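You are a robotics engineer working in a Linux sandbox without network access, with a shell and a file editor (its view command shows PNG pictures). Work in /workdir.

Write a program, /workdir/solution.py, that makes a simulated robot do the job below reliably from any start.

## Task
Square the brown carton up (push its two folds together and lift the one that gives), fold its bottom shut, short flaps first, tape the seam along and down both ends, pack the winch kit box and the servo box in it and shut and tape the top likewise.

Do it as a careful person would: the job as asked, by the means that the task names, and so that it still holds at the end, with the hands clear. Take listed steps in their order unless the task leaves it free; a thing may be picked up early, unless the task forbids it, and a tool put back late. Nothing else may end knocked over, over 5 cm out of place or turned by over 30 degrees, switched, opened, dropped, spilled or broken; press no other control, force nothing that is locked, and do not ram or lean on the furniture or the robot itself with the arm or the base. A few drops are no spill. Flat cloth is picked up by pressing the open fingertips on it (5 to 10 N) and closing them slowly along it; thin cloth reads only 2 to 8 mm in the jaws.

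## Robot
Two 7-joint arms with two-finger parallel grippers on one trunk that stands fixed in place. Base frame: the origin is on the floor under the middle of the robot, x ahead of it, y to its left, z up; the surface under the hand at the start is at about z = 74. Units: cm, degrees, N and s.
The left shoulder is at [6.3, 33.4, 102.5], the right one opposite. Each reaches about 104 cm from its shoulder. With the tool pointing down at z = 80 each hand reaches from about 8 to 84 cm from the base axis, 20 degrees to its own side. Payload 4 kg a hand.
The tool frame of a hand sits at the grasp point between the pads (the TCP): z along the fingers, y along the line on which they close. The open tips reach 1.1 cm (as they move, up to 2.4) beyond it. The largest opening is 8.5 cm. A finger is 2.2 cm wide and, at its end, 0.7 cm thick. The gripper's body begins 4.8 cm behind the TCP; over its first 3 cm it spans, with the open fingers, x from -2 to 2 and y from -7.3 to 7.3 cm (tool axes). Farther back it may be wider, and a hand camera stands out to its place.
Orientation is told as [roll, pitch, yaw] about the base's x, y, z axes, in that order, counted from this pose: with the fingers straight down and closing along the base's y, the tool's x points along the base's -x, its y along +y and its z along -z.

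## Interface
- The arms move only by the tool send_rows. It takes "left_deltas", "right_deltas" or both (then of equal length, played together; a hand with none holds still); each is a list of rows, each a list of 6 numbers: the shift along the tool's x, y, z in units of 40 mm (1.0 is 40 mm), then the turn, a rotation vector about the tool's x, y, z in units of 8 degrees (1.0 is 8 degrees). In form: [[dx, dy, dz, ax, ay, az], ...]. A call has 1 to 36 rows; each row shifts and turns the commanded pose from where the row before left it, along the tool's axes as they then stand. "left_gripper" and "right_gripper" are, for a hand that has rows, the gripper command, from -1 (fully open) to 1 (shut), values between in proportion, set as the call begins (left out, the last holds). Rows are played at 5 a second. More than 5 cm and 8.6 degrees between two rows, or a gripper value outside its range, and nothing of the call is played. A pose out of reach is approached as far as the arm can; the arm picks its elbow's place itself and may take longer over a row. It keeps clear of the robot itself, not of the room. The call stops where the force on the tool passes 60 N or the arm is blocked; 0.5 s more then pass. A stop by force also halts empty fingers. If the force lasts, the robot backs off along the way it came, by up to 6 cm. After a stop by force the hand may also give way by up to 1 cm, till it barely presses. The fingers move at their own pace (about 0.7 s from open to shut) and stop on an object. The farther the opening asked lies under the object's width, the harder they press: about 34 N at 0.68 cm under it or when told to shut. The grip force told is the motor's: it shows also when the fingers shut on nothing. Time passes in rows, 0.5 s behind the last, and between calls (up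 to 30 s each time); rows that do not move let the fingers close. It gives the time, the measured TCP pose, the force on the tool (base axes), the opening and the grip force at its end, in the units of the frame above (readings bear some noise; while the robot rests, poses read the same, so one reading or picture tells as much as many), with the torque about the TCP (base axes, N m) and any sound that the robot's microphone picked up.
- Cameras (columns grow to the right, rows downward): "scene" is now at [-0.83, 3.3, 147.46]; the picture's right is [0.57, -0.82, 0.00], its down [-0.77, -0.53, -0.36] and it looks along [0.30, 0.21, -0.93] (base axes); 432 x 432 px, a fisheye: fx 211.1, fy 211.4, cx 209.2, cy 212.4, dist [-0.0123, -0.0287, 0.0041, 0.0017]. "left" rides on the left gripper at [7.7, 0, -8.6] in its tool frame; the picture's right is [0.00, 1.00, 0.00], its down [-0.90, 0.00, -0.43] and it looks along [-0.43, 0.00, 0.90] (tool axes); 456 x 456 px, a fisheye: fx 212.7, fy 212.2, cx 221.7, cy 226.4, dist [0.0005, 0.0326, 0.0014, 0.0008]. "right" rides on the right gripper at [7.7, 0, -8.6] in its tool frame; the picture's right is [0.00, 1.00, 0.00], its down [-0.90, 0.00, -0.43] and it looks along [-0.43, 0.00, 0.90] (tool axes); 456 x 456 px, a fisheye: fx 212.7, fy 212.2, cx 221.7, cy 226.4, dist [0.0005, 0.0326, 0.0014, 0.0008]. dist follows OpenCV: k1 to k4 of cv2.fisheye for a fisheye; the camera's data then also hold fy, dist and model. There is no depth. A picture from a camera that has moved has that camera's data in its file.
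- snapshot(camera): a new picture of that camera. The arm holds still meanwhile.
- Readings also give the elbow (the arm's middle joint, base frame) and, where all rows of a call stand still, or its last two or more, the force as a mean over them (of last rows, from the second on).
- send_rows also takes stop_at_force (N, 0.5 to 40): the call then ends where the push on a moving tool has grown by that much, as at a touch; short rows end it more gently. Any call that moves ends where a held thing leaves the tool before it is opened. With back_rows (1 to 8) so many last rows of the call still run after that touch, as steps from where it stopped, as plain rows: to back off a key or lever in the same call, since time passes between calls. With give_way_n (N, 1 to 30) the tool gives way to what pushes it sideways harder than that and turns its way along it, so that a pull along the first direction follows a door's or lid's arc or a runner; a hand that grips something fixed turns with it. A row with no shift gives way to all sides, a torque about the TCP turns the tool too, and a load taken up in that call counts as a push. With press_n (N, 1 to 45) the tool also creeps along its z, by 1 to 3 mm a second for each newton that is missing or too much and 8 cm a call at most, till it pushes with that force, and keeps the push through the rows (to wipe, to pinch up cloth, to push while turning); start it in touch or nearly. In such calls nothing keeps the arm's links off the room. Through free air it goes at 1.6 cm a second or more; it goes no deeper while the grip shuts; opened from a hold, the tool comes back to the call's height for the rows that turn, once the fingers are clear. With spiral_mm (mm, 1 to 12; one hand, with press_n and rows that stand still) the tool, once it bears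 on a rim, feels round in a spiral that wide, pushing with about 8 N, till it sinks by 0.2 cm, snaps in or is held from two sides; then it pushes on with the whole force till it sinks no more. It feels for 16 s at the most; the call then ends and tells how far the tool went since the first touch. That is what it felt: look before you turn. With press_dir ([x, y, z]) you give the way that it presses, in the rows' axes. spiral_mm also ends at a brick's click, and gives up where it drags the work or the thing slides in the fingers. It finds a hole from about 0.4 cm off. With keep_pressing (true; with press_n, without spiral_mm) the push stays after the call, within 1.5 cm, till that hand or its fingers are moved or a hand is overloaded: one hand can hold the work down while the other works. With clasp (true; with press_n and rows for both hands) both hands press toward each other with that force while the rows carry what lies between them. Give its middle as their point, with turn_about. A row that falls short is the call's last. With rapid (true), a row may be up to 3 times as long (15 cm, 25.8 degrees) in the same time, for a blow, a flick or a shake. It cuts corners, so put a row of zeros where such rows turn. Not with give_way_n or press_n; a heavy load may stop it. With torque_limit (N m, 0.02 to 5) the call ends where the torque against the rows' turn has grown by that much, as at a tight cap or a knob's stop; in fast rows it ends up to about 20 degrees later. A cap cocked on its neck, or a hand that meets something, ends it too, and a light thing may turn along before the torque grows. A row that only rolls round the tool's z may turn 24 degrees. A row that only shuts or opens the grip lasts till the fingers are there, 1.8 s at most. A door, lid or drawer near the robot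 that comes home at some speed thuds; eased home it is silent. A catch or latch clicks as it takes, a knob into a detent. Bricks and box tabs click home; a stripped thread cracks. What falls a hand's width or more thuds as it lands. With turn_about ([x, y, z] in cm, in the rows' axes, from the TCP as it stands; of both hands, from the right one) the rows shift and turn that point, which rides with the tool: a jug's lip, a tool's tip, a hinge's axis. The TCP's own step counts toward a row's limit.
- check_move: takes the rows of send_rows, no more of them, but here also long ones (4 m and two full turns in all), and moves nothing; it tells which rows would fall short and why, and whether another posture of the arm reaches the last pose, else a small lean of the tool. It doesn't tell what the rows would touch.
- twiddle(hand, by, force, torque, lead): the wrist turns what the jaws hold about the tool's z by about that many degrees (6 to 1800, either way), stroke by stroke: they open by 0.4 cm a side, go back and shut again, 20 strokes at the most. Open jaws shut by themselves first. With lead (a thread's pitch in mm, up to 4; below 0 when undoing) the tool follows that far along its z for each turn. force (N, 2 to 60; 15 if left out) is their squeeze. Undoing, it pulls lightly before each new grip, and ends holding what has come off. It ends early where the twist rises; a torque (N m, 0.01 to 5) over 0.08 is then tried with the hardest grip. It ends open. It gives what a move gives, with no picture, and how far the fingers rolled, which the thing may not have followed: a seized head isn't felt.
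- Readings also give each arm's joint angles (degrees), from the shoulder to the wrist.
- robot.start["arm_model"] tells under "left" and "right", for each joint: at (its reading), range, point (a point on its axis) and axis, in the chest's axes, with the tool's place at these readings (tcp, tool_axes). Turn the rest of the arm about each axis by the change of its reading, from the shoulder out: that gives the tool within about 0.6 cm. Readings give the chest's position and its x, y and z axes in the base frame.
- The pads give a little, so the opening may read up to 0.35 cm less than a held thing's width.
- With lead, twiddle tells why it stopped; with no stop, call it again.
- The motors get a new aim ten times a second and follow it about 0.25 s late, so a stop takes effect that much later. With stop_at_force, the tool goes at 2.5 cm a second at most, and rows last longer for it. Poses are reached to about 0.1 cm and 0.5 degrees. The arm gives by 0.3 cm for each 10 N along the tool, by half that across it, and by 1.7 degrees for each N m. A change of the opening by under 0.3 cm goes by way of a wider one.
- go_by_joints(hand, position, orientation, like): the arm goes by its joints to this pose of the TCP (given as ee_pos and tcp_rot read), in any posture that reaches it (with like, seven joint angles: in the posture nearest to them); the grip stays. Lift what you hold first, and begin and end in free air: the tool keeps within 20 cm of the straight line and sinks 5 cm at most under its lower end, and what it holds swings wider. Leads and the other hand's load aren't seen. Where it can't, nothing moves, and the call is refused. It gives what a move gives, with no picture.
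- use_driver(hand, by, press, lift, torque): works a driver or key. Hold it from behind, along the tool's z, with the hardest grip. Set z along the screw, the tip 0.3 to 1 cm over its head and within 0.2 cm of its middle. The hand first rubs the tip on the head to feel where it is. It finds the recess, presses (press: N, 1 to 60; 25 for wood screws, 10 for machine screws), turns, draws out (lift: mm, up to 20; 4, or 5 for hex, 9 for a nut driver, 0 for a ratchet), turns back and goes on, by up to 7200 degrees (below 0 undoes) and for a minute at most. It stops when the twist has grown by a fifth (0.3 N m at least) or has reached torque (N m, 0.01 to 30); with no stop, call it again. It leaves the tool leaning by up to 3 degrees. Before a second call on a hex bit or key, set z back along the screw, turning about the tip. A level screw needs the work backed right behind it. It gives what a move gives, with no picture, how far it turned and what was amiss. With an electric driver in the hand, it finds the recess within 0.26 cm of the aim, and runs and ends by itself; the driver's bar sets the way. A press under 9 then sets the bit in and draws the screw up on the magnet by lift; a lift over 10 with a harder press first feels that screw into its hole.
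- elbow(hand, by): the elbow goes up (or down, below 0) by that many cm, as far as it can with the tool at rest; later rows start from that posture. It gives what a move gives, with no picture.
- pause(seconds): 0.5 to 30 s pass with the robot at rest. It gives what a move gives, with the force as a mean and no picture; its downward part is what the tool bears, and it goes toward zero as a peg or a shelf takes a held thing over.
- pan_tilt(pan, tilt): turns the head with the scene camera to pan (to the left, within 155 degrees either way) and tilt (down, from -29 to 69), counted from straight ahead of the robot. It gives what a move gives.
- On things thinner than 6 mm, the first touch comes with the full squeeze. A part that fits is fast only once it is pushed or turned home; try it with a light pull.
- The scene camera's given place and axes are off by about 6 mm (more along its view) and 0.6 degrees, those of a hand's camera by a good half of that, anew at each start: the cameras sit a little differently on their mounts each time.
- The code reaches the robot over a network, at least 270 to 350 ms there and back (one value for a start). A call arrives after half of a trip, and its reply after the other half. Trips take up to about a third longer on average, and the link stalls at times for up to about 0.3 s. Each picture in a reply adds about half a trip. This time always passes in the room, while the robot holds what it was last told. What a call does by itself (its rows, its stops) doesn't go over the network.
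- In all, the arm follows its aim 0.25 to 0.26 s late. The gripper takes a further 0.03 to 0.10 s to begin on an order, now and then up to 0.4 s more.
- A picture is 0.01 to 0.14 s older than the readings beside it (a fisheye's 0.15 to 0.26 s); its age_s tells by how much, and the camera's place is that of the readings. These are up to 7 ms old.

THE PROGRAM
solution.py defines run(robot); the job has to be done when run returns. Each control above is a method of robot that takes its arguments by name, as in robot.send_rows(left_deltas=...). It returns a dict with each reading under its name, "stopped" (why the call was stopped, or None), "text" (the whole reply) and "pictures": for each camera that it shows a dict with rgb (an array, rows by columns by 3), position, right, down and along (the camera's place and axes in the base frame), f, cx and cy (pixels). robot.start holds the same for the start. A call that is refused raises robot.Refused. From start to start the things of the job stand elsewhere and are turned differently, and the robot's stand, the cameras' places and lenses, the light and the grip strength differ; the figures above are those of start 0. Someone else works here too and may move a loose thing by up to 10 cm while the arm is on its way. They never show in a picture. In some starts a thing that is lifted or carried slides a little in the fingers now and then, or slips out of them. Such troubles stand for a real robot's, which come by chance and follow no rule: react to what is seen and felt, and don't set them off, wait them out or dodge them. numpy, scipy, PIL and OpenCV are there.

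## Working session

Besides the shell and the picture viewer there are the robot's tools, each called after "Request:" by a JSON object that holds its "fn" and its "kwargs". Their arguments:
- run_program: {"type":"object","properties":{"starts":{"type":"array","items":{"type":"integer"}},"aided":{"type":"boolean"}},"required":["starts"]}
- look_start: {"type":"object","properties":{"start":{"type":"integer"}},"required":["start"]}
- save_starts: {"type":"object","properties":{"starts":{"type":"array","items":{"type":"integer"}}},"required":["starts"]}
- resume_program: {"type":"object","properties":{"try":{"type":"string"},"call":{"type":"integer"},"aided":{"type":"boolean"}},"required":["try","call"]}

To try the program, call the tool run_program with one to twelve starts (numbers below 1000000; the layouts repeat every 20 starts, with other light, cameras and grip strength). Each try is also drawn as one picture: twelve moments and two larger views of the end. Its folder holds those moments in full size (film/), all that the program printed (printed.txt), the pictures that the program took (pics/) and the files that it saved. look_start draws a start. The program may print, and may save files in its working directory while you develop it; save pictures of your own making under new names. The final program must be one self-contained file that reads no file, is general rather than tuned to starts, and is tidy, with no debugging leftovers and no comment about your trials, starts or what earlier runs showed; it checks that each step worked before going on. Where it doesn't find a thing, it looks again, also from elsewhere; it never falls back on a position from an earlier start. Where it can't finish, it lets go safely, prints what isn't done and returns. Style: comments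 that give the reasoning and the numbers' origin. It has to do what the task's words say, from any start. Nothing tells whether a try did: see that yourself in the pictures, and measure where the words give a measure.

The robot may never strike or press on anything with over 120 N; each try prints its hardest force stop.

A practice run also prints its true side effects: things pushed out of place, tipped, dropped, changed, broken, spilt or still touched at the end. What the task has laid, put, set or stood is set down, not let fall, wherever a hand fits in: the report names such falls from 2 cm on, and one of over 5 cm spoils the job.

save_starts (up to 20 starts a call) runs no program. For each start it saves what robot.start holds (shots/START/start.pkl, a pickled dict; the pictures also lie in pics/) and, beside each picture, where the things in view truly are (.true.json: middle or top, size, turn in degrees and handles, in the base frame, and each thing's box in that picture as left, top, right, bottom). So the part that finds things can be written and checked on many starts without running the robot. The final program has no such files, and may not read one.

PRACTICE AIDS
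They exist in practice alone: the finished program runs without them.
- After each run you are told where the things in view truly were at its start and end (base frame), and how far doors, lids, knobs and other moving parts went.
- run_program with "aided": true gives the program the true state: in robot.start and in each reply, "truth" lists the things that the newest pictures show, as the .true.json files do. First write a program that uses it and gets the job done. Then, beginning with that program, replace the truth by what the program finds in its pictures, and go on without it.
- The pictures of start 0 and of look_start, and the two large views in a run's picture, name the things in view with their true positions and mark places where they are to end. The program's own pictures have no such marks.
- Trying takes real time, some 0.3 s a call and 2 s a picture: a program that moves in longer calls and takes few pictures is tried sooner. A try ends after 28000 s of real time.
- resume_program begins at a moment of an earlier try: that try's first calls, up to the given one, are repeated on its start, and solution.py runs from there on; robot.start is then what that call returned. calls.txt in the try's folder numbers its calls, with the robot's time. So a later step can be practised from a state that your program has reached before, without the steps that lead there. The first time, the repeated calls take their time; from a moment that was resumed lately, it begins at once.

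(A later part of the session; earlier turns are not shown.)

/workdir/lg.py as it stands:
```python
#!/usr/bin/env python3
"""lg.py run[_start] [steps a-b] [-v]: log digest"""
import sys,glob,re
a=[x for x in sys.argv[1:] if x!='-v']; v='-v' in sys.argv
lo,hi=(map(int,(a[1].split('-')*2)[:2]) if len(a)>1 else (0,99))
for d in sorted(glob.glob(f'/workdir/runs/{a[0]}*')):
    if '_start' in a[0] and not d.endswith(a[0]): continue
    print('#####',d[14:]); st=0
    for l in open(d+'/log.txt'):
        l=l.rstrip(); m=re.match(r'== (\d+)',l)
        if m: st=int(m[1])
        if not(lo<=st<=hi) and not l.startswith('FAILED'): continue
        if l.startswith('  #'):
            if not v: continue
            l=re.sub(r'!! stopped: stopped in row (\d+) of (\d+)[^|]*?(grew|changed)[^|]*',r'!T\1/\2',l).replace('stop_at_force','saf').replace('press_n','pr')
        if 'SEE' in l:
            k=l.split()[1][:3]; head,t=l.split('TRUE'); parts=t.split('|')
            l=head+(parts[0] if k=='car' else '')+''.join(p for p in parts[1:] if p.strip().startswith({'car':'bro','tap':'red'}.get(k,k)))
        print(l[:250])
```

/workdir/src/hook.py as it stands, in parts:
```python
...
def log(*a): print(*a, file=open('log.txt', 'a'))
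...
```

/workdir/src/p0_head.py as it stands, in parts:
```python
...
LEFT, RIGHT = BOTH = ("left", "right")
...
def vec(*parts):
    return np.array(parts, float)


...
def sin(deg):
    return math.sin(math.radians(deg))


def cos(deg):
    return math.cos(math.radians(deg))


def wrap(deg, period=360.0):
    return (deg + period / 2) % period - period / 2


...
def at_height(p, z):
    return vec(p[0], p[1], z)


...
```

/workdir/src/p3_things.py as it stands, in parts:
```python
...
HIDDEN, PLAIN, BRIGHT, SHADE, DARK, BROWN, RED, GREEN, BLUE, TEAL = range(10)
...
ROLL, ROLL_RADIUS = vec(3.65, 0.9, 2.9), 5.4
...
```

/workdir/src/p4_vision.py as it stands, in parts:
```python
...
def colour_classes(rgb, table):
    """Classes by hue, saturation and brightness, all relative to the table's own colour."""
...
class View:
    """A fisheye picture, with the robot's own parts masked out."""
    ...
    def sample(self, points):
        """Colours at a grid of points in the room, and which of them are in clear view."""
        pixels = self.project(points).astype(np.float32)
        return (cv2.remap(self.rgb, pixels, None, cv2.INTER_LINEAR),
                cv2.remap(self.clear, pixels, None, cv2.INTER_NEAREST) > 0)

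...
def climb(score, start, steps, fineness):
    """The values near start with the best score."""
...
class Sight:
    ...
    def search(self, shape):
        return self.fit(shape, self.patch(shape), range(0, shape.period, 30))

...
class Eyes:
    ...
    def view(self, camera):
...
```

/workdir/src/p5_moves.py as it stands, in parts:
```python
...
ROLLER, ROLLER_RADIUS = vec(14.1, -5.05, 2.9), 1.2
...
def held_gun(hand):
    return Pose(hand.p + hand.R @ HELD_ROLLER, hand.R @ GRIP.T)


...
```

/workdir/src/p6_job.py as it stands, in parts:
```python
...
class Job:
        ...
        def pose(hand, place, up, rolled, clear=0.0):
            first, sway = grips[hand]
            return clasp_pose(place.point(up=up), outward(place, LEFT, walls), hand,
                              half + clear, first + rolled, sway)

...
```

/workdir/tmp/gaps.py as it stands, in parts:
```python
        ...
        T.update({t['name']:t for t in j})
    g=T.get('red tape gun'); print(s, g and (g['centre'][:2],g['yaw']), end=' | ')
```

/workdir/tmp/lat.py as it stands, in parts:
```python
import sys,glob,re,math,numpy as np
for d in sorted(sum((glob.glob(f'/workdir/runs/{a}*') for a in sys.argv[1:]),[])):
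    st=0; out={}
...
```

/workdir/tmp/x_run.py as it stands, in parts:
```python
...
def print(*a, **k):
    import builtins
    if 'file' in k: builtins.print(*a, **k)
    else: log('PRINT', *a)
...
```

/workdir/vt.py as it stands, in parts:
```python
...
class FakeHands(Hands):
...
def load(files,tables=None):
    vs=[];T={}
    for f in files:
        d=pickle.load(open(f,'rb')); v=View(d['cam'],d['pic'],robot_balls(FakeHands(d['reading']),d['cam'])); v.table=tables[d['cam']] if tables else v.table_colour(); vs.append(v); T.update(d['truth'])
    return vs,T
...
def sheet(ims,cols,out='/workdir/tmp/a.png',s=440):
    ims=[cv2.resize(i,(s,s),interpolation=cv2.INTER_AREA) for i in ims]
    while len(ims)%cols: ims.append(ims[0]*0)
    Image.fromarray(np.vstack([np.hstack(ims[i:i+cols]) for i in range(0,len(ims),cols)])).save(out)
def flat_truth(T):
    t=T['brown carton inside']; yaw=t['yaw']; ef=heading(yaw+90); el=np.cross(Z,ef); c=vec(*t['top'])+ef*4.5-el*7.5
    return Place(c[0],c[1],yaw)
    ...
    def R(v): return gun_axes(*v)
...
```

```bash
cd /workdir && ./lg.py 072_start49 15-15 -v | grep -E "pr=|saf=2.5|SWAP|PRINT|heard|SEE.*(carton|gun)" | sed -E 's/q\[[^]]*\]//g; s/stopped in row ([0-9]+) \([a-z ]*\): (.{20})[^|]*/T\1 \2/; s/ (back|front|left|right)[TBW]=[-0-9]+//g' | cut -c1-130 | grep -v "keep_pr"; grep -E "^  #16[12] " runs/072_start49/log.txt | cut -c1-300
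```

```text
  SEE#412 tape gun [0] 44.92,-47.53,24.6 f0.82 t0.1   red [44.8, -47.4, 76.9] y25 t0 
  SEE#415 tape gun [0] 44.71,-47.55,24.5 f0.82 t0.1   red [44.8, -47.4, 76.9] y25 t0 
PRINT Trouble: the load slipped out of the hand.
  SEE#427 carton [45] 41.72,-13.98,7.2 f0.87 f0.90 t0.4    bro [42.9, -21.5, 79.2] y-173 t90 
  SEE#485 carton [45] 41.58,-13.88,8.5 f0.87 f0.90 t0.2    bro [43.0, -21.4, 79.2] y-172 t90 
  SEE#489 tape gun [0] 44.60,-47.79,24.8 f0.83 t0.1   red [44.5, -47.6, 76.9] y25 t0 
  SEE#492 tape gun [0] 44.46,-47.81,25.2 f0.82 t0.1   red [44.5, -47.6, 76.9] y25 t0 
  SEE#503 carton [90] 41.61,-14.25,8.3 f0.84 f0.87 t0.2    bro [43.0, -21.4, 79.2] y-172 t90 
  SWAP 0.03
  #509 1286s send14 saf=2.5 R[55.5,-12.6,99.4] F[0.5,0.1,-3.4] g2.17  !! heard: rip | T9 the force on the too
  #510 1290s send14 pr=7 R[54.8,-12.8,99.4] F[6.1,0.4,-3.5] g2.23 
  #511 1291s send4 pr=7 R[55.2,-12.7,99.9] F[6.4,0.8,-4.2] g2.29  !! heard: rip
  #512 1294s send10 pr=7 R[55.2,-12.7,103.6] F[4.7,0.6,-2.4] g2.29  !! heard: rip
  #513 1296s send6  R[55.0,-12.6,106.4] F[-0.5,-0.1,-3.6] g2.19  !! heard: rip
  #515 1301s send14 saf=2.5 R[51.9,-13.2,105.3] F[-0.4,-0.6,-4.3] g2.19  !! T6 the force on the too
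  #516 1304s send14 pr=8 R[51.9,-13.1,104.9] F[0.2,-0.3,4.3] g2.19 
  #517 1307s send10 pr=8 R[46.5,-13.9,104.8] F[1.3,-0.1,3.7] g2.19  !! heard: rip, rip
  #523 1320s send6 pr=8 R[46.5,-13.8,104.8] F[0.0,-0.4,2.4] g2.19 
  #524 1322s send10 pr=8 R[41.0,-14.8,104.8] F[0.5,0.7,3.3] g2.19  !! heard: rip, rip
  #525 1325s send10 pr=8 R[35.6,-15.6,104.8] F[1.1,0.4,2.3] g2.19  !! heard: rip
  #526 1328s send10 pr=8 R[30.0,-16.3,104.7] F[-2.0,-0.5,0.1] g2.19 
  #530 1336s send14 saf=2.5 R[13.3,-18.8,93.6] F[0.5,0.2,-3.6] g2.19  !! T5 the force on the too
  #531 1340s send14 pr=7 R[13.6,-18.7,93.8] F[-6.7,-2.3,-3.1] g2.19 
  #532 1342s send8 pr=7 R[13.6,-18.8,90.9] F[-7.8,-0.9,-2.1] g2.19 
  #533 1344s send3 pr=7 R[13.5,-18.9,90.0] F[-7.0,-1.2,-1.2] g2.19 
  #534 1346s send7 pr=5 R[17.9,-18.2,94.8] F[-0.1,-0.9,-3.3] g2.19 
  #535 1348s send3 pr=5 R[19.4,-18.0,95.9] F[-0.5,0.1,-4.0] g2.19 
  #536 1349s send2 pr=5 R[20.7,-17.8,96.7] F[-5.2,-2.1,-2.5] g2.19  !! heard: snap
  SEE#552 carton [90] 41.60,-13.53,5.3 f0.68 f0.87 t0.2    bro [42.5, -21.0, 79.2] y-174 t90 
PRINT Trouble: the strip of tape is not whole.
  SEE#559 carton [90] 41.44,-13.48,5.8 f0.72 f0.89 t0.4    bro [42.5, -21.0, 79.2] y-174 t90 
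  SEE#573 carton [90] 41.44,-13.48,5.6 f0.73 f0.89 t0.3    bro [42.5, -21.0, 79.2] y-174 t90 
  SEE#577 tape gun [0] 44.46,-47.87,25.1 f0.84 t0.1   red [44.4, -47.7, 76.9] y25 t0
  SEE#580 tape gun [0] 44.32,-47.91,24.6 f0.82 t0.1   red [44.4, -47.7, 76.9] y25 t0
  SEE#591 carton [90] 41.52,-13.74,5.0 f0.79 f0.90 t0.2    bro [42.5, -21.0, 79.2] y-174 t90 
  SWAP 0.03
  #597 1495s send14 saf=2.5 R[55.9,-13.0,99.1] F[1.5,-0.7,-3.5] g2.19  !! T7 the force on the too
  #598 1499s send14 pr=7 R[55.1,-13.0,99.1] F[5.9,2.3,-3.3] g2.19  !! heard: rip
  #599 1500s send4 pr=7 R[55.4,-13.0,99.9] F[5.5,0.8,-5.1] g2.24 
  #600 1503s send10 pr=7 R[55.5,-12.9,103.5] F[6.1,0.5,-4.5] g2.24  !! heard: rip, rip
  #601 1505s send6  R[55.3,-12.9,106.2] F[-0.6,0.1,-4.4] g2.21  !! heard: rip
  #603 1509s send14 saf=2.5 R[52.3,-13.2,105.5] F[0.3,0.4,-3.6] g2.21  !! T6 the force on the too
  #604 1513s send14 pr=8 R[52.3,-13.1,105.5] F[0.4,0.3,3.8] g2.21 
  #605 1516s send10 pr=8 R[46.8,-13.7,105.5] F[0.9,-0.1,4.3] g2.21  !! heard: rip, rip
  #611 1529s send6 pr=8 R[46.8,-13.7,105.4] F[-0.5,0.2,2.7] g2.21 
  #612 1532s send10 pr=8 R[41.3,-14.2,105.4] F[0.8,0.3,3.1] g2.21  !! heard: rip, rip
  #613 1534s send10 pr=8 R[35.7,-14.7,105.4] F[0.0,-0.5,3.7] g2.21  !! heard: rip, rip
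  #614 1537s send10 pr=8 R[30.1,-15.3,105.4] F[-0.7,0.8,2.7] g2.21  !! heard: rip
  #617 1543s send17  R[12.5,-17.0,94.1] F[-3.2,1.8,-1.6] g2.21  !! heard: rip
  #618 1545s send14 saf=2.5 R[12.5,-16.9,94.2] F[-1.2,0.2,-3.4] g2.21  !! T3 the force on the too
  #619 1548s send14 pr=7 R[12.6,-16.9,94.4] F[-7.7,-2.6,0.8] g2.21 
  #620 1551s send8 pr=7 R[11.6,-17.0,92.2] F[-13.6,-3.2,11.7] g2.3 
  #621 1554s send9 pr=7 R[13.5,-16.8,89.9] F[-3.3,-0.2,-2.6] g2.2  !! heard: rip, snap, rip
  #622 1556s send6 pr=5 R[17.4,-16.4,93.7] F[-2.5,-0.3,-4.0] g2.2 
  #623 1557s send2 pr=5 R[18.6,-16.3,94.7] F[0.6,-1.1,-4.2] g2.2 
  #624 1558s send2 pr=5 R[19.9,-16.2,95.7] F[-6.4,-1.3,0.3] g2.2 
  #625 1559s send2 pr=5 R[20.6,-16.2,96.2] F[-6.1,0.2,-0.4] g2.2 
  #626 1561s send2 pr=5 R[21.4,-16.1,96.7] F[-5.1,1.2,-0.1] g2.2 
  #627 1562s send2 pr=5 R[22.1,-16.0,97.2] F[-5.2,-0.4,0.2] g2.2 
  #629 1567s send10  R[29.7,-15.2,112.8] F[1.2,0.1,-3.9] g2.2  !! heard: snap
  SEE#644 carton [90] 41.56,-13.50,6.3 f0.73 f0.89 t0.3    bro [42.7, -21.0, 79.2] y-174 t90 
PRINT Trouble: the strip of tape is not whole.
  SEE#651 carton [90] 41.65,-13.55,6.5 f0.70 f0.88 t0.3    bro [42.7, -21.0, 79.2] y-174 t90 
  SEE#665 carton [90] 41.63,-13.58,7.1 f0.70 f0.88 t0.3    bro [42.7, -21.0, 79.2] y-174 t90 
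  SEE#669 tape gun [0] 44.75,-47.58,24.5 f0.84 t0.1   red [44.7, -47.4, 76.9] y25 t0
  SEE#672 tape gun [0] 44.52,-47.61,24.8 f0.82 t0.2   red [44.7, -47.4, 76.9] y25 t0
  SEE#683 carton [90] 41.51,-13.80,6.1 f0.80 f0.90 t0.2    bro [42.7, -21.0, 79.2] y-174 t90 
  SWAP 0.03
  #689 1730s send14 saf=2.5 R[56.0,-12.5,99.1] F[0.9,0.0,-4.1] g2.21  !! T7 the force on the too
  #690 1734s send14 pr=7 R[55.2,-12.6,99.2] F[6.4,1.6,-3.3] g2.21  !! heard: rip
  #691 1735s send4 pr=7 R[55.6,-12.7,99.9] F[6.9,0.5,-4.3] g2.25  !! heard: rip
  #692 1738s send10 pr=7 R[55.8,-12.6,103.7] F[5.5,0.4,-2.2] g2.25  !! heard: rip
  #693 1740s send6  R[55.7,-12.6,106.3] F[-0.5,-0.2,-3.8] g2.2  !! heard: rip
  #695 1745s send14 saf=2.5 R[52.4,-13.0,105.0] F[0.7,0.6,-2.6] g2.2  !! T8 the force on the too
  #696 1749s send14 pr=8 R[52.4,-13.0,105.0] F[1.0,-0.9,4.0] g2.2 
  #697 1751s send10 pr=8 R[47.0,-13.6,105.0] F[1.1,0.5,4.0] g2.2  !! heard: rip, rip
  #703 1764s send6 pr=8 R[46.9,-13.6,105.0] F[0.5,-0.2,2.8] g2.2 
  #704 1767s send10 pr=8 R[41.4,-14.3,105.0] F[0.8,0.7,4.2] g2.2  !! heard: rip, rip
  #705 1770s send10 pr=8 R[35.8,-15.0,105.0] F[1.0,1.1,3.5] g2.2  !! heard: rip, rip
  #706 1773s send10 pr=8 R[30.3,-15.5,105.0] F[1.1,0.0,4.9] g2.2  !! heard: rip
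  #710 1781s send14 saf=2.5 R[13.2,-17.7,93.9] F[-0.3,0.1,-4.4] g2.2  !! heard: rip | T4 the force on the too
  #711 1784s send14 pr=7 R[13.5,-17.7,94.1] F[-5.7,-1.2,-1.8] g2.2 
  #712 1787s send8 pr=7 R[13.5,-17.5,91.2] F[-7.9,-1.1,-1.2] g2.2  !! heard: rip, rip
  #713 1788s send3 pr=7 R[13.4,-17.5,90.3] F[-6.9,-0.7,-2.0] g2.2 
  #714 1790s send7 pr=5 R[18.0,-17.1,95.1] F[-4.4,0.1,-3.9] g2.2 
  #715 1792s send3 pr=5 R[19.1,-16.9,96.0] F[-0.2,-0.4,-4.4] g2.2 
  #716 1793s send2 pr=5 R[20.8,-16.7,96.8] F[-4.4,-0.9,-4.8] g2.2  !! heard: snap
  SEE#733 carton [90] 41.81,-13.58,6.3 f0.69 f0.88 t0.3    bro [42.9, -21.0, 79.2] y-174 t90 
  #161 382s send10 press_n=8 R[44.2,-14.2,113.3] F[7.9,-2.4,2.3] g2.61 q[-40,65,-46,108,-67,88,-17] 
  #162 384s send12 press_n=8 R[42.2,-14.5,113.2] F[3.5,-1.0,-1.8] g2.61 q[-41,64,-46,111,-65,88,-15] !! heard: rip | stopped in row 6 (left hand): the held thing left the tool; the commanded pose is now the measured one
```

```bash
cd /workdir && cat > tmp/inhand.py <<'E'
exec(open('/workdir/vt.py').read())
import re
for d in sorted(sum((glob.glob(f'/workdir/runs/{a}*') for a in sys.argv[1:]),[])):
    L=open(d+'/log.txt').read().split('\n')
    for i,l in enumerate(L):
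        if l.startswith('  SWAP'):
            n=int(re.match(r'  #(\d+)',L[i-1])[1])+1
            f=glob.glob(f'{d}/v{n:03d}_*right.pkl')
            if not f: continue
            v=pickle.load(open(f[0],'rb')); H=FakeHands(v['reading']).pose(RIGHT); G=held_gun(H); t=v['truth'].get('red tape gun')
            if not t: continue
            o=G.p-G.R@ROLLER
            c=G.R.T@(np.array(t['centre'])-o)-vec(0,0,2.9); h=G.R.T@(np.array(t['handles'][0])-o)-vec(-9.3,-1.7,2.9)
            rl=c+(c-h)*14.1/9.3
            zs=[float(re.search(r'R\[[^,]*,[^,]*,([\d.]+)',x)[1]) for x in L[i:i+30] if 'press_n=8' in x]
            ct=v['truth'].get('brown carton'); pre=[x for x in L[:i] if 'SEE' in x and 'carton' in x][-1]
            m=re.search(r'bro (\[.*?\]) y([-\d]+)',pre)
            print(d[14:].replace('_start','_'),n,l.strip(),f'slid {(c[0]+h[0])/2:+.2f} roller y{rl[1]:+.1f} z{rl[2]:+.1f} topz',zs[1:2],zs[-1:], 'moved', ct and m and (np.round(np.array(ct['centre'])-eval(m[1]),1)[:2].tolist(), wrap(ct['yaw']-float(m[2]))))
E
python3 tmp/inhand.py 064 070 071 072
```

```text
064_15 155 SWAP 0.03 slid -0.40 roller y-0.1 z+0.1 topz [112.1] [112.1] moved ([0.0, 0.0], 0.0)
064_15 345 SWAP 0.02 slid -0.24 roller y+0.1 z+0.1 topz [104.9] [104.8] moved ([0.0, 0.0], 0.0)
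064_15 417 SWAP 0.03 slid -0.04 roller y+0.2 z+0.1 topz [105.1] [105.1] moved ([0.0, 0.0], 0.0)
064_15 488 SWAP 0.03 slid -0.15 roller y+0.2 z-0.0 topz [105.0] [105.0] moved ([0.0, 0.0], 0.0)
064_15 559 SWAP 0.03 slid -0.49 roller y-0.1 z-0.0 topz [104.7] [104.7] moved ([0.0, 0.0], 0.0)
064_26 158 SWAP 0.05 slid +0.01 roller y+0.0 z+0.0 topz [112.6] [112.5] moved ([0.0, 0.0], 0.0)
064_26 360 SWAP 0.03 slid -0.11 roller y+0.1 z+0.1 topz [105.0] [105.0] moved ([0.0, 0.0], 0.0)
064_26 430 SWAP 0.05 slid -0.20 roller y+0.0 z+0.1 topz [105.0] [104.9] moved ([0.0, 0.0], 0.0)
064_26 499 SWAP 0.05 slid -0.30 roller y+0.1 z+0.2 topz [104.8] [104.8] moved ([0.0, 0.0], 0.0)
064_34 113 SWAP 0.10 slid -0.23 roller y+0.2 z-0.5 topz [112.4] [112.4] moved ([0.0, 0.0], 0.0)
064_34 310 SWAP 0.14 slid +0.45 roller y-0.1 z-1.0 topz [105.7] [105.6] moved ([0.0, 0.0], 0.0)
064_34 378 SWAP 0.12 slid +0.24 roller y-0.0 z-0.9 topz [105.4] [105.3] moved ([0.0, 0.0], 0.0)
064_34 448 SWAP 0.13 slid +0.01 roller y+0.0 z-0.5 topz [105.2] [105.1] moved ([0.0, 0.0], 0.0)
064_34 516 SWAP 0.02 slid +0.06 roller y-0.1 z-0.2 topz [105.3] [105.2] moved ([0.0, 0.0], 0.0)
064_4 139 SWAP 0.04 slid +0.02 roller y+0.1 z-0.2 topz [112.5] [112.4] moved ([0.0, 0.1], 0.0)
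070_40 123 SWAP 0.04 slid -0.09 roller y+0.1 z+0.1 topz [112.5] [112.4] moved ([0.0, 0.1], 0.0)
070_40 340 SWAP 0.04 slid +0.04 roller y-0.0 z+0.1 topz [105.1] [105.1] moved ([0.0, 0.0], 0.0)
070_47 147 SWAP 0.05 slid -0.27 roller y+0.2 z+0.3 topz [112.2] [112.2] moved ([0.0, 0.1], 0.0)
070_47 345 SWAP 0.02 slid -0.28 roller y+0.1 z+0.1 topz [104.8] [104.8] moved ([0.0, 0.0], 0.0)
070_50 125 SWAP 0.04 slid -0.15 roller y-0.0 z+0.2 topz [112.4] [112.4] moved ([0.0, 0.1], 0.0)
070_50 318 SWAP 0.02 slid -0.02 roller y+0.1 z+0.2 topz [105.0] [105.0] moved ([-0.4, 0.2], -1.0)
070_50 404 SWAP 0.09 slid +0.02 roller y-0.1 z+0.2 topz [105.1] [105.1] moved ([0.0, 0.0], 0.0)
070_58 142 SWAP 0.05 slid -0.02 roller y-0.1 z+0.3 topz [112.5] [112.5] moved ([0.0, 0.0], 0.0)
070_58 338 SWAP 0.03 slid -0.29 roller y-0.1 z+0.4 topz [104.8] [104.7] moved ([0.0, 0.0], 0.0)
071_41 125 SWAP 0.04 slid -0.16 roller y+0.2 z+0.2 topz [112.4] [112.3] moved ([0.1, 0.1], 0.0)
071_41 322 SWAP 0.04 slid -0.41 roller y+0.1 z+0.1 topz [104.8] [104.7] moved ([0.0, 0.0], 0.0)
071_42 125 SWAP 0.04 slid -0.56 roller y-0.0 z-0.0 topz [112.0] [112.0] moved ([0.0, 0.0], 0.0)
071_42 319 SWAP 0.03 slid -0.47 roller y+0.1 z+0.2 topz [104.6] [104.6] moved ([0.0, 0.0], 0.0)
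071_43 144 SWAP 0.07 slid -0.15 roller y+0.2 z+0.0 topz [112.4] [112.4] moved ([0.0, 0.0], 0.0)
071_43 341 SWAP 0.25 slid +0.24 roller y-0.0 z-0.5 topz [105.4] [105.3] moved ([0.0, 0.0], 0.0)
071_45 202 SWAP 0.03 slid -0.28 roller y+0.2 z-0.1 topz [112.2] [112.2] moved ([-0.1, 0.0], 0.0)
071_45 395 SWAP 0.04 slid -0.28 roller y+0.1 z-0.1 topz [104.9] [104.8] moved ([0.0, 0.0], 0.0)
072_48 124 SWAP 0.10 slid -0.24 roller y+0.1 z+0.2 topz [112.3] [112.3] moved ([-0.1, 0.3], 0.0)
072_48 319 SWAP 0.08 slid -0.32 roller y+0.1 z+0.0 topz [104.8] [104.8] moved ([0.0, 0.0], 0.0)
072_49 144 SWAP 0.19 slid +0.46 roller y-0.0 z-1.2 topz [113.5] [113.5] moved ([0.0, 0.1], 0.0)
072_49 234 SWAP 0.02 slid +0.08 roller y-0.0 z+0.2 topz [112.6] [112.5] moved ([0.0, -0.1], 0.0)
072_49 507 SWAP 0.03 slid -0.28 roller y+0.1 z+0.5 topz [104.8] [104.7] moved ([-0.8, 0.5], -3.0)
072_49 595 SWAP 0.03 slid +0.07 roller y+0.1 z-0.0 topz [105.5] [105.4] moved ([0.0, 0.0], 0.0)
072_49 687 SWAP 0.03 slid -0.09 roller y+0.0 z+0.1 topz [105.0] [105.0] moved ([0.0, 0.0], 0.0)
072_51 143 SWAP 0.06 slid +0.14 roller y+0.1 z-0.2 topz [112.7] [112.7] moved ([0.0, 0.0], 0.0)
072_51 341 SWAP 0.12 slid -0.04 roller y+0.0 z-0.4 topz [105.1] [105.0] moved ([0.0, 0.0], 0.0)
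072_53 142 SWAP 0.07 slid -0.15 roller y+0.2 z-0.1 topz [112.4] [112.4] moved ([0.0, 0.1], 0.0)
072_53 336 SWAP 0.06 slid -0.06 roller y+0.1 z-0.1 topz [105.0] [105.0] moved ([0.0, 0.0], 0.0)
072_56 196 SWAP 0.02 slid -0.18 roller y-0.2 z+0.3 topz [112.4] [112.4] moved ([0.0, 0.2], 0.0)
072_56 393 SWAP 0.03 slid -0.32 roller y+0.0 z+0.1 topz [104.8] [104.8] moved ([0.0, 0.0], 0.0)
072_57 122 SWAP 0.04 slid -0.52 roller y+0.0 z+0.2 topz [112.0] [112.0] moved ([0.1, 0.1], 0.0)
072_57 315 SWAP 0.03 slid -0.40 roller y+0.1 z+0.2 topz [104.7] [104.6] moved ([0.0, 0.0], 0.0)
072_59 145 SWAP 0.04 slid -0.27 roller y+0.1 z+0.2 topz [112.3] [112.2] moved ([0.0, 0.1], 0.0)
072_59 338 SWAP 0.05 slid -0.29 roller y+0.1 z+0.1 topz [104.9] [104.9] moved ([0.0, 0.0], 0.0)
072_65 138 SWAP 0.02 slid -0.11 roller y-0.1 z+0.1 topz [112.4] [112.4] moved ([0.1, 0.1], -1.0)
072_65 331 SWAP 0.02 slid -0.01 roller y+0.1 z+0.1 topz [105.0] [105.0] moved ([0.0, 0.0], 0.0)
```

```bash
cd /workdir && ./lg.py 072_start49 15-15 -v | sed -n '10,75p' | grep -v " look " | sed -E 's/q\[[^]]*\]//g; s/stopped in row ([0-9]+) \([a-z ]*\): (.{20})[^|]*/T\1 \2/; s/ (back|front|left|right)[TBW]=[-0-9]+//g' | cut -c1-110; python3 - <<'E'
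import pickle,glob
for f in sorted(glob.glob('/workdir/runs/072_start49/v4[1-8]*_s15_*.pkl')):
    t=pickle.load(open(f,'rb'))['truth'].get('red tape gun')
    if t and 'right' in f: print(f[26:31],t['centre'],t['yaw'],t['tilt'],end=' ; ')
E
```

```text
  #417 975s send11 saf=5 R[41.2,-51.2,77.3] F[-0.2,0.9,0.1] g5.49 
  #418 977s send1  R[41.1,-51.2,77.3] F[0.6,1.0,0.4] g2.17 
  #420 985s send36  R[46.6,-38.0,84.9] F[0.2,-1.6,-1.1] g0.01  !! T35 the held thing left 
PRINT Trouble: the load slipped out of the hand.
  #421 986s send3  L[44.2,12.7,111.2] F[-0.1,0.5,0.8] g0.0 
  #422 989s send9  R[47.0,-42.0,105.0] F[0.3,-0.2,-0.6] g0.01 
  #423 991s pan_
  #424 994s send10  L[37.0,10.1,108.0] F[-0.2,-0.3,0.6] g0.0  R[36.7,-38.1,108.2] F[0.3,-0.3,0.9] g0.01 
  SEE#427 carton [45] 41.72,-13.98,7.2 f0.87 f0.90 t0.4    bro [42.9, -21.5, 79.2] y-173 t90 
  #428 998s send4  L[50.0,16.0,106.0] F[0.1,0.3,-1.1] g0.0  R[50.2,-37.9,105.9] F[-0.2,0.1,-0.5] g0.01 
  #432 1004s go_b0  R[56.5,-45.6,106.0] F[0.0,0.4,-0.2] g0.01 
  #433 1005s send1  R[56.5,-45.5,106.0] F[0.0,-0.2,0.0] g0.01 
  #435 1022s go_b0  R[56.4,-27.5,106.0] F[0.0,0.4,0.4] g0.01 
  #436 1023s send1  R[56.5,-27.5,106.0] F[-0.3,-0.3,-0.3] g0.01 
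  #438 1049s go_b0  R[48.2,-25.7,91.1] F[0.5,0.1,0.9] g0.01 
  #439 1050s send1  R[48.2,-25.6,91.1] F[0.4,-0.9,0.5] g5.49 
  #440 1052s send3  R[48.3,-25.8,83.0] F[0.7,0.3,0.4] g5.49 
  #441 1055s send12 saf=5 R[47.9,-25.4,77.0] F[-0.3,-0.1,0.9] g5.49 
  #442 1057s send1  R[48.0,-25.4,77.0] F[0.2,-0.6,-0.5] g2.21 
  #443 1064s send36  R[66.4,-46.8,105.5] F[-0.8,-0.1,0.5] g1.72  !! T31 the held thing left 
  #444 1072s send36  R[38.6,-52.3,90.6] F[-0.1,0.7,0.5] g1.72 
  #445 1074s send4  R[35.8,-53.4,85.5] F[-0.9,0.1,-0.2] g1.72 
  #446 1076s send9 saf=5 R[33.5,-54.5,82.3] F[-0.3,-0.2,-0.5] g1.72 
  #447 1080s send14 saf=8 R[33.6,-54.3,78.0] F[-0.3,-0.3,0.2] g1.72 
  #448 1083s send14 saf=3 R[33.6,-54.5,76.6] F[-0.2,0.3,0.5] g1.72  !! T12 the force on the too
  #449 1085s send1  R[33.6,-54.5,76.6] F[-0.5,-0.4,-0.1] g5.52 
  #450 1087s send7  R[34.8,-53.9,96.1] F[-0.5,-0.4,0.0] g5.52 
  #451 1091s send16  L[50.0,16.0,106.0] F[0.0,-0.1,0.2] g0.0  R[50.2,-37.8,106.0] F[0.4,0.2,0.7] g5.52 
  #455 1099s go_b0  R[61.5,-36.0,106.0] F[0.0,0.5,-0.5] g5.52 
  #456 1100s send1  R[61.5,-36.0,106.0] F[-0.1,1.4,0.1] g5.52 
  #458 1117s go_b0  R[61.5,-18.0,106.0] F[1.1,-0.4,-0.7] g5.52 
  #459 1118s send1  R[61.4,-18.0,106.0] F[0.0,-0.5,-0.1] g5.52 
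  #461 1146s go_b0  R[66.6,-23.3,91.3] F[0.3,0.9,0.1] g5.52 
  #462 1147s send1  R[66.6,-23.3,91.2] F[0.4,-0.6,0.6] g5.52 
  #463 1148s send2  R[66.8,-23.3,83.3] F[0.1,0.4,0.1] g5.52 
  #464 1152s send13 saf=5 R[66.4,-23.3,77.4] F[0.9,0.1,0.1] g5.52 
  #465 1153s send1  R[66.4,-23.3,77.6] F[-1.7,-1.2,3.4] g2.23 
  #466 1161s send36  R[67.4,-47.9,107.9] F[-0.5,-0.3,-3.4] g2.22 
  #467 1169s send34  R[35.8,-53.6,85.7] F[0.0,-0.6,-0.8] g2.22 
  #468 1172s send9 saf=5 R[33.6,-54.4,82.5] F[0.1,-0.3,-1.0] g2.22 
  #469 1175s send14 saf=8 R[33.5,-54.6,78.4] F[-3.7,-0.9,5.3] g2.22 
  #470 1178s send1  R[33.6,-54.6,78.4] F[-0.3,-0.1,-0.1] g5.47 
  #471 1180s send6  R[34.8,-53.9,95.6] F[0.4,-0.1,-0.4] g5.47 
  #472 1183s send10  L[49.9,16.0,106.0] F[-1.1,0.5,0.8] g0.0  R[50.2,-37.9,106.1] F[-0.5,0.3,-0.3] g5.47 
  #476 1188s send13  R[42.6,-54.7,106.0] F[0.4,0.6,-0.6] g5.47 
  #478 1205s go_b0  R[43.0,-36.5,106.0] F[-0.2,0.7,-0.3] g5.47 
  #479 1206s send1  R[43.0,-36.5,106.1] F[-0.2,1.5,0.9] g5.47 
  #481 1226s go_b0  R[37.0,-38.0,108.0] F[0.0,-0.2,-0.8] g5.47 
  #482 1227s send4  L[37.2,9.9,108.0] F[-0.9,-0.5,-0.1] g0.0  R[37.0,-38.0,108.0] F[-0.1,0.7,-0.2] g5.47 
  SEE#485 carton [45] 41.58,-13.88,8.5 f0.87 f0.90 t0.2    bro [43.0, -21.4, 79.2] y-172 t90 
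  #486 1236s go_b0  R[40.5,-51.3,93.5] F[0.3,0.3,0.8] g5.47 
  #487 1237s send1  R[40.5,-51.3,93.5] F[-0.1,0.4,-0.2] g5.47 
  SEE#489 tape gun [0] 44.60,-47.79,24.8 f0.83 t0.1   red [44.5, -47.6, 76.9] y25 t0 
  #490 1240s send3  R[40.6,-51.5,84.7] F[-0.7,0.2,0.6] g5.47 
  SEE#492 tape gun [0] 44.46,-47.81,25.2 f0.82 t0.1   red [44.5, -47.6, 76.9] y25 t0 
  #493 1243s send3  R[40.8,-51.6,82.5] F[0.2,-0.3,-0.1] g5.47 
  #494 1246s send10 saf=5 R[40.9,-51.2,77.4] F[-0.4,-0.5,-0.1] g5.47 
  #495 1247s send1  R[40.9,-51.2,77.4] F[0.1,0.3,1.7] g2.17 
  #497 1256s send36  R[46.2,-38.7,85.4] F[0.0,-0.1,-3.9] g2.17 
v412_ [44.8, -47.4, 76.9] 25.0 0 ; v415_ [44.8, -47.4, 76.9] 25.0 0 ; v419_ [44.9, -47.6, 76.9] 25.0 0 ; v427_ [57.8, -34.3, 76.9] -50.0 0 ; v431_ [57.8, -34.3, 76.9] -50.0 0 ; v434_ [57.8, -34.3, 76.9] -50.0 0 ; v437_ [57.8, -34.3, 76.9] -50.0 0 ; v454_ [67.1, -36.1, 76.7] -79.0 176 ; v457_ [67.1, -36.1, 76.7] -79.0 176 ; v460_ [67.1, -36.1, 76.7] -79.0 176 ; v475_ [44.5, -47.6, 76.9] 25.0 0 ; v477_ [44.5, -47.6, 76.9] 25.0 0 ; v480_ [44.5, -47.6, 76.9] 25.0 0 ; v485_ [44.5, -47.6, 76.9] 25.0 0 ; v489_ [44.5, -47.6, 76.9] 25.0 0 ; 
```

```bash
cd /workdir && grep -h "right hand): the held thing" runs/0[67]*/log.txt | sed -E 's/q\[[^]]*\]//g' | awk '{print $1,$3,$(NF-21),$(NF-20),$(NF-19)}' | head -0; grep -h "right hand): the held thing" runs/07*/log.txt runs/064*/log.txt | grep -oE " R\[.*\] g[0-9.]+" | grep -oE "g[0-9.]+$" | tr '\n' ' '; echo; python3 - <<'E'
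exec(open('/workdir/vt.py').read())
fs=['072_start49/v137_s06','072_start49/v144_s06','072_start49/v507_s15','071_start43/v341_s15','064_start34/v310_s15','072_start57/v122_s06']
ims=[]
for f in fs:
    g=glob.glob('/workdir/runs/'+f+'_right.pkl')
    if not g: print('none',f,[x[-22:] for x in sorted(glob.glob('/workdir/runs/'+f[:11]+'/v1[34]*right.pkl'))]); continue
    ims.append(pickle.load(open(g[0],'rb'))['pic']['rgb'])
sheet(ims,3)
E
```

```text
g4.55 g4.56 g4.55 g4.51 g4.6 g5.05 g0.01 g1.72 g4.58 g4.54 g4.97 g4.98 g4.56 g5.04 g4.75 g4.65 g0.0 g4.81 g5.73 g4.56 g4.53 
none 072_start49/v137_s06 ['t49/v133_s06_right.pkl', 't49/v144_s06_right.pkl']
```

View /workdir/tmp/a.png

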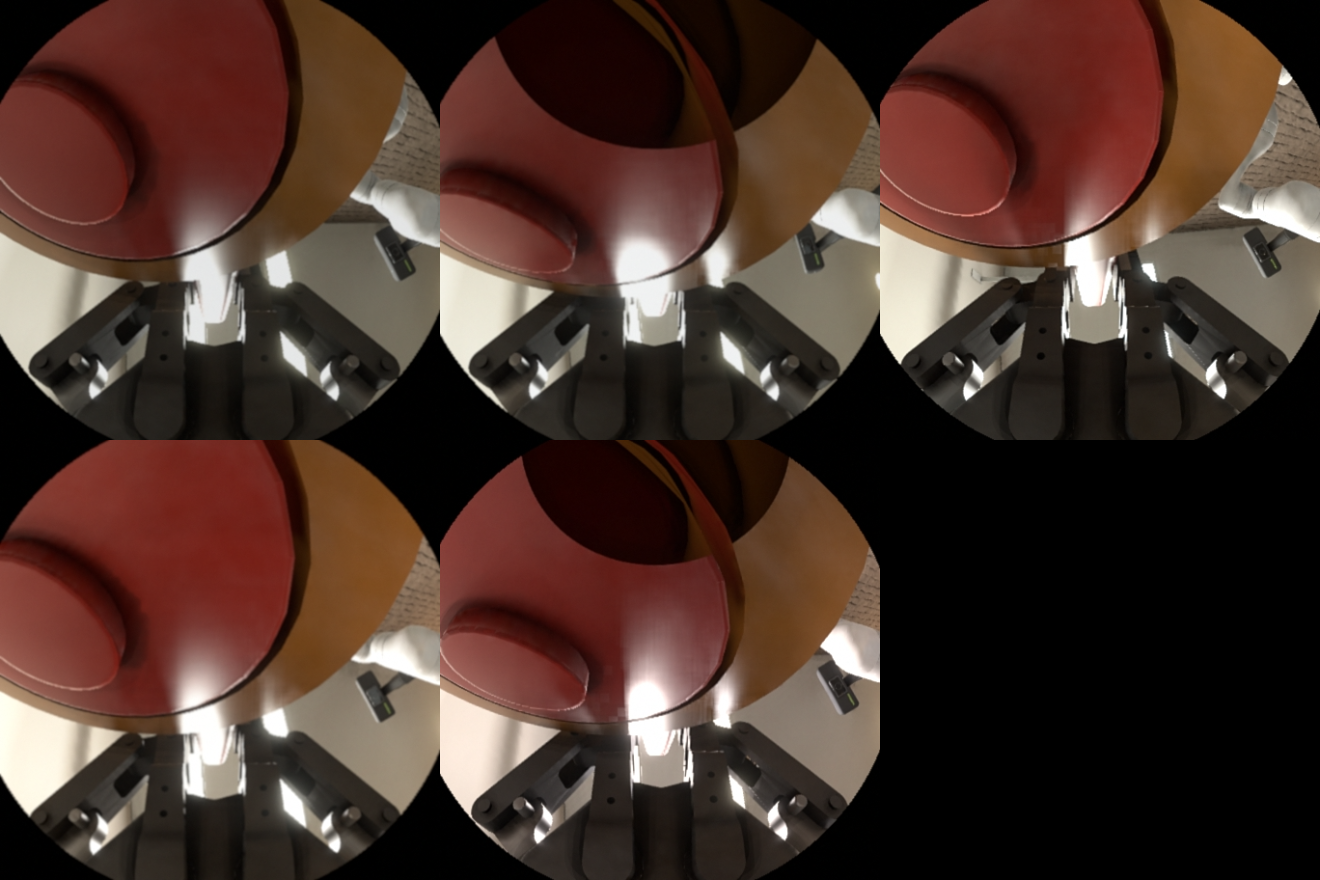

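```bash
cd /workdir && cat > tmp/hub.py <<'E'
exec(open('/workdir/vt.py').read())
import re
def hub_shift(view, hand):
    gun = held_gun(hand)
    eye = gun.R.T @ (view.position - gun.p) + ROLLER - at_height(ROLL, 5.4)
    a, b = np.meshgrid(np.radians(np.arange(-56, 57, 1.0)), np.radians(np.arange(-28, 18, 1.0)))
    off = np.hypot(a, b) + 1e-9
    rays = np.dstack([a * np.sin(off) / off, b * np.sin(off) / off, np.cos(off)]) @ view.axes
    rgb, _ = view.sample(view.position + rays)
    classes = colour_classes(rgb, view.table)
    rays = rays @ gun.R
    flat = rays[..., :2] / np.maximum(-rays[..., 2:], 0.05)
    red, brown = classes == RED, classes == BROWN
    other = ~(red | brown) & (classes != DARK)
    def score(by):
        e = eye - by
        r = np.linalg.norm(e[:2] + e[2] * flat, axis=2)
        hub, roll = (np.clip((R - r) / 0.2 + 0.5, 0, 1) for R in (3.85, ROLL_RADIUS))
        return np.mean(red * hub + brown * (roll - hub) + other * (1 - roll)) / np.mean(red | brown | other)
    best = climb(score, (0, 0, 0), (0.4, 0.4, -0.4), 0.02)
    return best, score(best), eye, classes
def truth_of(v):
    H=FakeHands(v['reading']).pose(RIGHT); G=held_gun(H); t=v['truth'].get('red tape gun'); o=G.p-G.R@ROLLER
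    c=G.R.T@(np.array(t['centre'])-o)-vec(0,0,2.9); h=G.R.T@(np.array(t['handles'][0])-o)-vec(-9.3,-1.7,2.9)
    return (c[0]+h[0])/2, c[2], (c[2]-h[2])/9.3
rows=[]
for d in sorted(sum((glob.glob(f'/workdir/runs/{a}*') for a in sys.argv[1:]),[])):
    L=open(d+'/log.txt').read().split('\n'); st=pickle.load(open(d+'/state06.pkl','rb')); err_,tab=st['eyes']
    allr=sorted(glob.glob(d+'/v*_right.pkl'))
    for i,l in enumerate(L):
        if l.startswith('  SWAP'):
            n=int(re.match(r'  #(\d+)',L[i-1])[1])+1
            f=glob.glob(f'{d}/v{n:03d}_*right.pkl')
            if not f: continue
            res=[]
            for g in (allr[allr.index(f[0])-1],f[0]):
                v=pickle.load(open(g,'rb')); H=FakeHands(v['reading']).pose(RIGHT); V=View(RIGHT,v['pic'],[]); V.table=tab[RIGHT]; V.position+=H.R@err_[RIGHT]
                b,s,eye,cl=hub_shift(V,H); res.append((b,s,truth_of(v)))
            (b0,s0,t0),(b1,s1,t1)=res
            rows.append([*b0,*b1,t1[0],t1[1]+14.1*t1[2],t1[1]+3.65*t1[2]])
            if len(sys.argv)<4 or abs(rows[-1][7])>.35 or min(s0,s1)<.9: print(d[14:].replace('_start','_'),n,b0.round(2),f'{s0:.2f}',(b1-b0).round(2),f'{s1:.2f}',f'true dx {t1[0]:+.2f} ({t0[0]:+.2f}) hubz {rows[-1][8]:+.2f} rollz {rows[-1][7]:+.2f}')
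R=np.array(rows); np.save('/workdir/tmp/hub.npy',R); print(eye, R[:,:3].mean(0), R[:,:3].std(0))
for name,A in (('diff',np.c_[R[:,3:6]-R[:,:3],np.ones(len(R))]),('diffz',np.c_[R[:,5]-R[:,2],np.ones(len(R))]),('abs',np.c_[R[:,3:6],np.ones(len(R))])):
    for k,nm in ((6,'dx'),(7,'rollz')):
        w=np.linalg.lstsq(A,R[:,k],rcond=None)[0]; e=A@w-R[:,k]; print(name,nm,w.round(2),'rms',e.std().round(2),'max',abs(e).max().round(2),'raw',R[:,k].std().round(2))
E
python3 tmp/hub.py 064 070 071 072
```

```text
064_15 155 [ 0.08  0.02 -0.01] 0.98 [-0.11  0.16  0.12] 0.86 true dx -0.40 (-0.43) hubz +0.04 rollz +0.05
064_15 345 [0.21 0.1  0.04] 0.98 [0.11 0.15 0.06] 0.85 true dx -0.24 (-0.25) hubz +0.04 rollz +0.06
064_15 417 [ 0.33  0.18 -0.01] 0.98 [0.09 0.06 0.14] 0.85 true dx -0.04 (-0.01) hubz +0.09 rollz +0.12
064_15 488 [ 0.29  0.   -0.03] 0.98 [0.09 0.18 0.06] 0.85 true dx -0.15 (-0.12) hubz -0.01 rollz -0.03
064_15 559 [-0.04  0.03 -0.09] 0.98 [-0.05  0.19  0.03] 0.84 true dx -0.49 (-0.44) hubz -0.07 rollz -0.04
064_26 158 [ 0.06  0.14 -0.1 ] 0.96 [ 0.26 -0.2  -0.13] 0.87 true dx +0.01 (-0.15) hubz -0.31 rollz +0.01
064_26 360 [ 0.22 -0.03  0.11] 0.91 [-0.19  0.2   0.11] 0.87 true dx -0.11 (-0.09) hubz -0.00 rollz +0.07
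064_26 430 [ 0.35 -0.1   0.28] 0.88 [-0.32  0.32  0.12] 0.89 true dx -0.20 (-0.18) hubz +0.11 rollz +0.06
064_26 499 [-0.09  0.01 -0.04] 0.96 [0.16 0.31 0.37] 0.87 true dx -0.30 (-0.23) hubz +0.05 rollz +0.22
064_34 113 [1.05 0.24 0.26] 0.87 [-1.19  0.09 -0.33] 0.90 true dx -0.23 (-0.23) hubz -0.17 rollz -0.48
064_34 310 [ 0.15  0.23 -0.06] 0.93 [ 0.58  0.06 -0.29] 0.92 true dx +0.45 (-0.10) hubz -0.52 rollz -1.01
064_34 378 [0.34 0.28 0.08] 0.90 [ 0.11  0.01 -0.3 ] 0.92 true dx +0.24 (-0.08) hubz -0.41 rollz -0.89
064_34 448 [1.65 0.17 0.46] 0.92 [-1.62  0.05 -0.48] 0.89 true dx +0.01 (-0.06) hubz -0.12 rollz -0.51
064_34 516 [0.35 0.32 0.02] 0.90 [-0.24 -0.05  0.02] 0.88 true dx +0.06 (+0.06) hubz -0.10 rollz -0.22
070_40 340 [0.27 0.22 0.01] 0.93 [-0.06  0.02 -0.17] 0.90 true dx +0.04 (+0.03) hubz +0.07 rollz +0.10
070_50 125 [0.21 0.25 0.05] 0.95 [-0.17 -0.21 -0.  ] 0.88 true dx -0.15 (-0.10) hubz +0.06 rollz +0.24
070_50 318 [0.29 0.21 0.15] 0.95 [-0.27 -0.13 -0.05] 0.87 true dx -0.02 (-0.04) hubz +0.07 rollz +0.16
070_50 404 [0.17 0.22 0.23] 0.95 [ 0.3  -0.27 -0.43] 0.88 true dx +0.02 (-0.10) hubz -0.18 rollz +0.24
070_58 142 [ 0.27  0.09 -0.05] 0.98 [-0.07 -0.1   0.11] 0.89 true dx -0.02 (-0.04) hubz +0.08 rollz +0.27
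070_58 338 [-0.08  0.07  0.08] 0.98 [-0.02 -0.06  0.06] 0.88 true dx -0.29 (-0.32) hubz +0.16 rollz +0.36
071_41 125 [0.2  0.22 0.15] 0.95 [-0.11  0.07  0.1 ] 0.86 true dx -0.16 (-0.17) hubz +0.14 rollz +0.19
071_41 322 [-0.03  0.14  0.14] 0.95 [0.05 0.16 0.11] 0.85 true dx -0.41 (-0.38) hubz +0.09 rollz +0.12
071_42 125 [-0.18  0.07  0.06] 0.97 [ 0.06  0.26 -0.04] 0.88 true dx -0.56 (-0.54) hubz +0.06 rollz -0.04
071_42 319 [-0.12  0.09 -0.01] 0.97 [0.08 0.2  0.06] 0.87 true dx -0.47 (-0.53) hubz +0.13 rollz +0.25
071_43 341 [-0.05  0.05  0.19] 0.98 [ 0.51  0.01 -0.74] 0.89 true dx +0.24 (-0.25) hubz -0.61 rollz -0.48
071_45 202 [0.04 0.23 0.09] 0.93 [ 0.09  0.1  -0.01] 0.89 true dx -0.28 (-0.30) hubz +0.00 rollz -0.06
071_45 395 [0.08 0.34 0.14] 0.92 [ 0.29  0.07 -0.02] 0.89 true dx -0.28 (-0.28) hubz -0.01 rollz -0.07
072_48 319 [1.3  0.39 0.1 ] 0.97 [-1.67  0.25 -0.04] 0.89 true dx -0.32 (-0.33) hubz +0.02 rollz +0.00
072_49 144 [-0.08  0.19  0.22] 0.97 [ 0.75 -0.07 -0.51] 0.90 true dx +0.46 (-0.13) hubz -0.50 rollz -1.19
072_49 234 [0.17 0.14 0.37] 0.97 [0.   0.07 0.05] 0.88 true dx +0.08 (+0.05) hubz +0.22 rollz +0.23
072_49 507 [-0.27  0.12  0.18] 0.97 [0.3  0.17 0.31] 0.87 true dx -0.28 (-0.31) hubz +0.31 rollz +0.52
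072_49 595 [0.23 0.25 0.26] 0.98 [ 0.   -0.08 -0.01] 0.89 true dx +0.07 (-0.03) hubz +0.03 rollz -0.00
072_49 687 [ 0.02  0.24 -0.06] 0.97 [ 0.19 -0.2   0.08] 0.86 true dx -0.09 (-0.11) hubz -0.04 rollz +0.09
072_51 341 [0.11 0.08 0.31] 0.88 [-0.1   0.21 -0.25] 0.91 true dx -0.04 (-0.15) hubz -0.09 rollz -0.40
072_53 142 [ 1.6  -0.09  0.14] 0.98 [-2.08  0.49 -0.07] 0.82 true dx -0.15 (-0.11) hubz -0.06 rollz -0.07
072_53 336 [ 1.56 -0.01  0.23] 0.98 [-1.86  0.5  -0.02] 0.84 true dx -0.06 (-0.05) hubz -0.04 rollz -0.12
072_56 196 [0.04 0.24 0.04] 0.96 [ 0.09 -0.    0.04] 0.88 true dx -0.18 (-0.12) hubz +0.15 rollz +0.26
072_56 393 [-0.09  0.24 -0.02] 0.97 [ 0.07 -0.04  0.03] 0.88 true dx -0.32 (-0.26) hubz +0.00 rollz +0.05
072_57 122 [-0.15  0.19 -0.1 ] 0.97 [0.14 0.34 0.36] 0.90 true dx -0.52 (-0.51) hubz +0.05 rollz +0.19
072_57 315 [0.02 0.18 0.16] 0.96 [-0.22  0.19  0.1 ] 0.90 true dx -0.40 (-0.44) hubz +0.18 rollz +0.25
072_59 145 [0.19 0.23 0.07] 0.91 [0.06 0.21 0.1 ] 0.88 true dx -0.27 (-0.29) hubz +0.06 rollz +0.16
072_59 338 [ 0.01  0.19 -0.05] 0.97 [0.37 0.32 0.3 ] 0.87 true dx -0.29 (-0.25) hubz +0.02 rollz +0.12
072_65 138 [0.17 0.14 0.17] 0.97 [ 0.19 -0.03  0.06] 0.87 true dx -0.11 (-0.12) hubz +0.06 rollz +0.09
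072_65 331 [0.06 0.07 0.05] 0.98 [0.47 0.07 0.21] 0.86 true dx -0.01 (-0.01) hubz +0.02 rollz +0.09
[ 1.84 -2.97  1.8 ] [0.24 0.14 0.08] [0.45 0.11 0.14]
diff dx [ 0.05 -0.24 -0.58 -0.12] rms 0.16 max 0.4 raw 0.22
diff rollz [-0.14 -0.66  1.29  0.05] rms 0.21 max 0.6 raw 0.33
diffz dx [-0.63 -0.15] rms 0.17 max 0.44 raw 0.22
diffz rollz [1.08 0.  ] rms 0.23 max 0.71 raw 0.33
abs dx [ 0.41 -0.09 -0.35 -0.14] rms 0.16 max 0.33 raw 0.22
abs rollz [-0.46 -0.8   1.01  0.16] rms 0.23 max 0.66 raw 0.33
```

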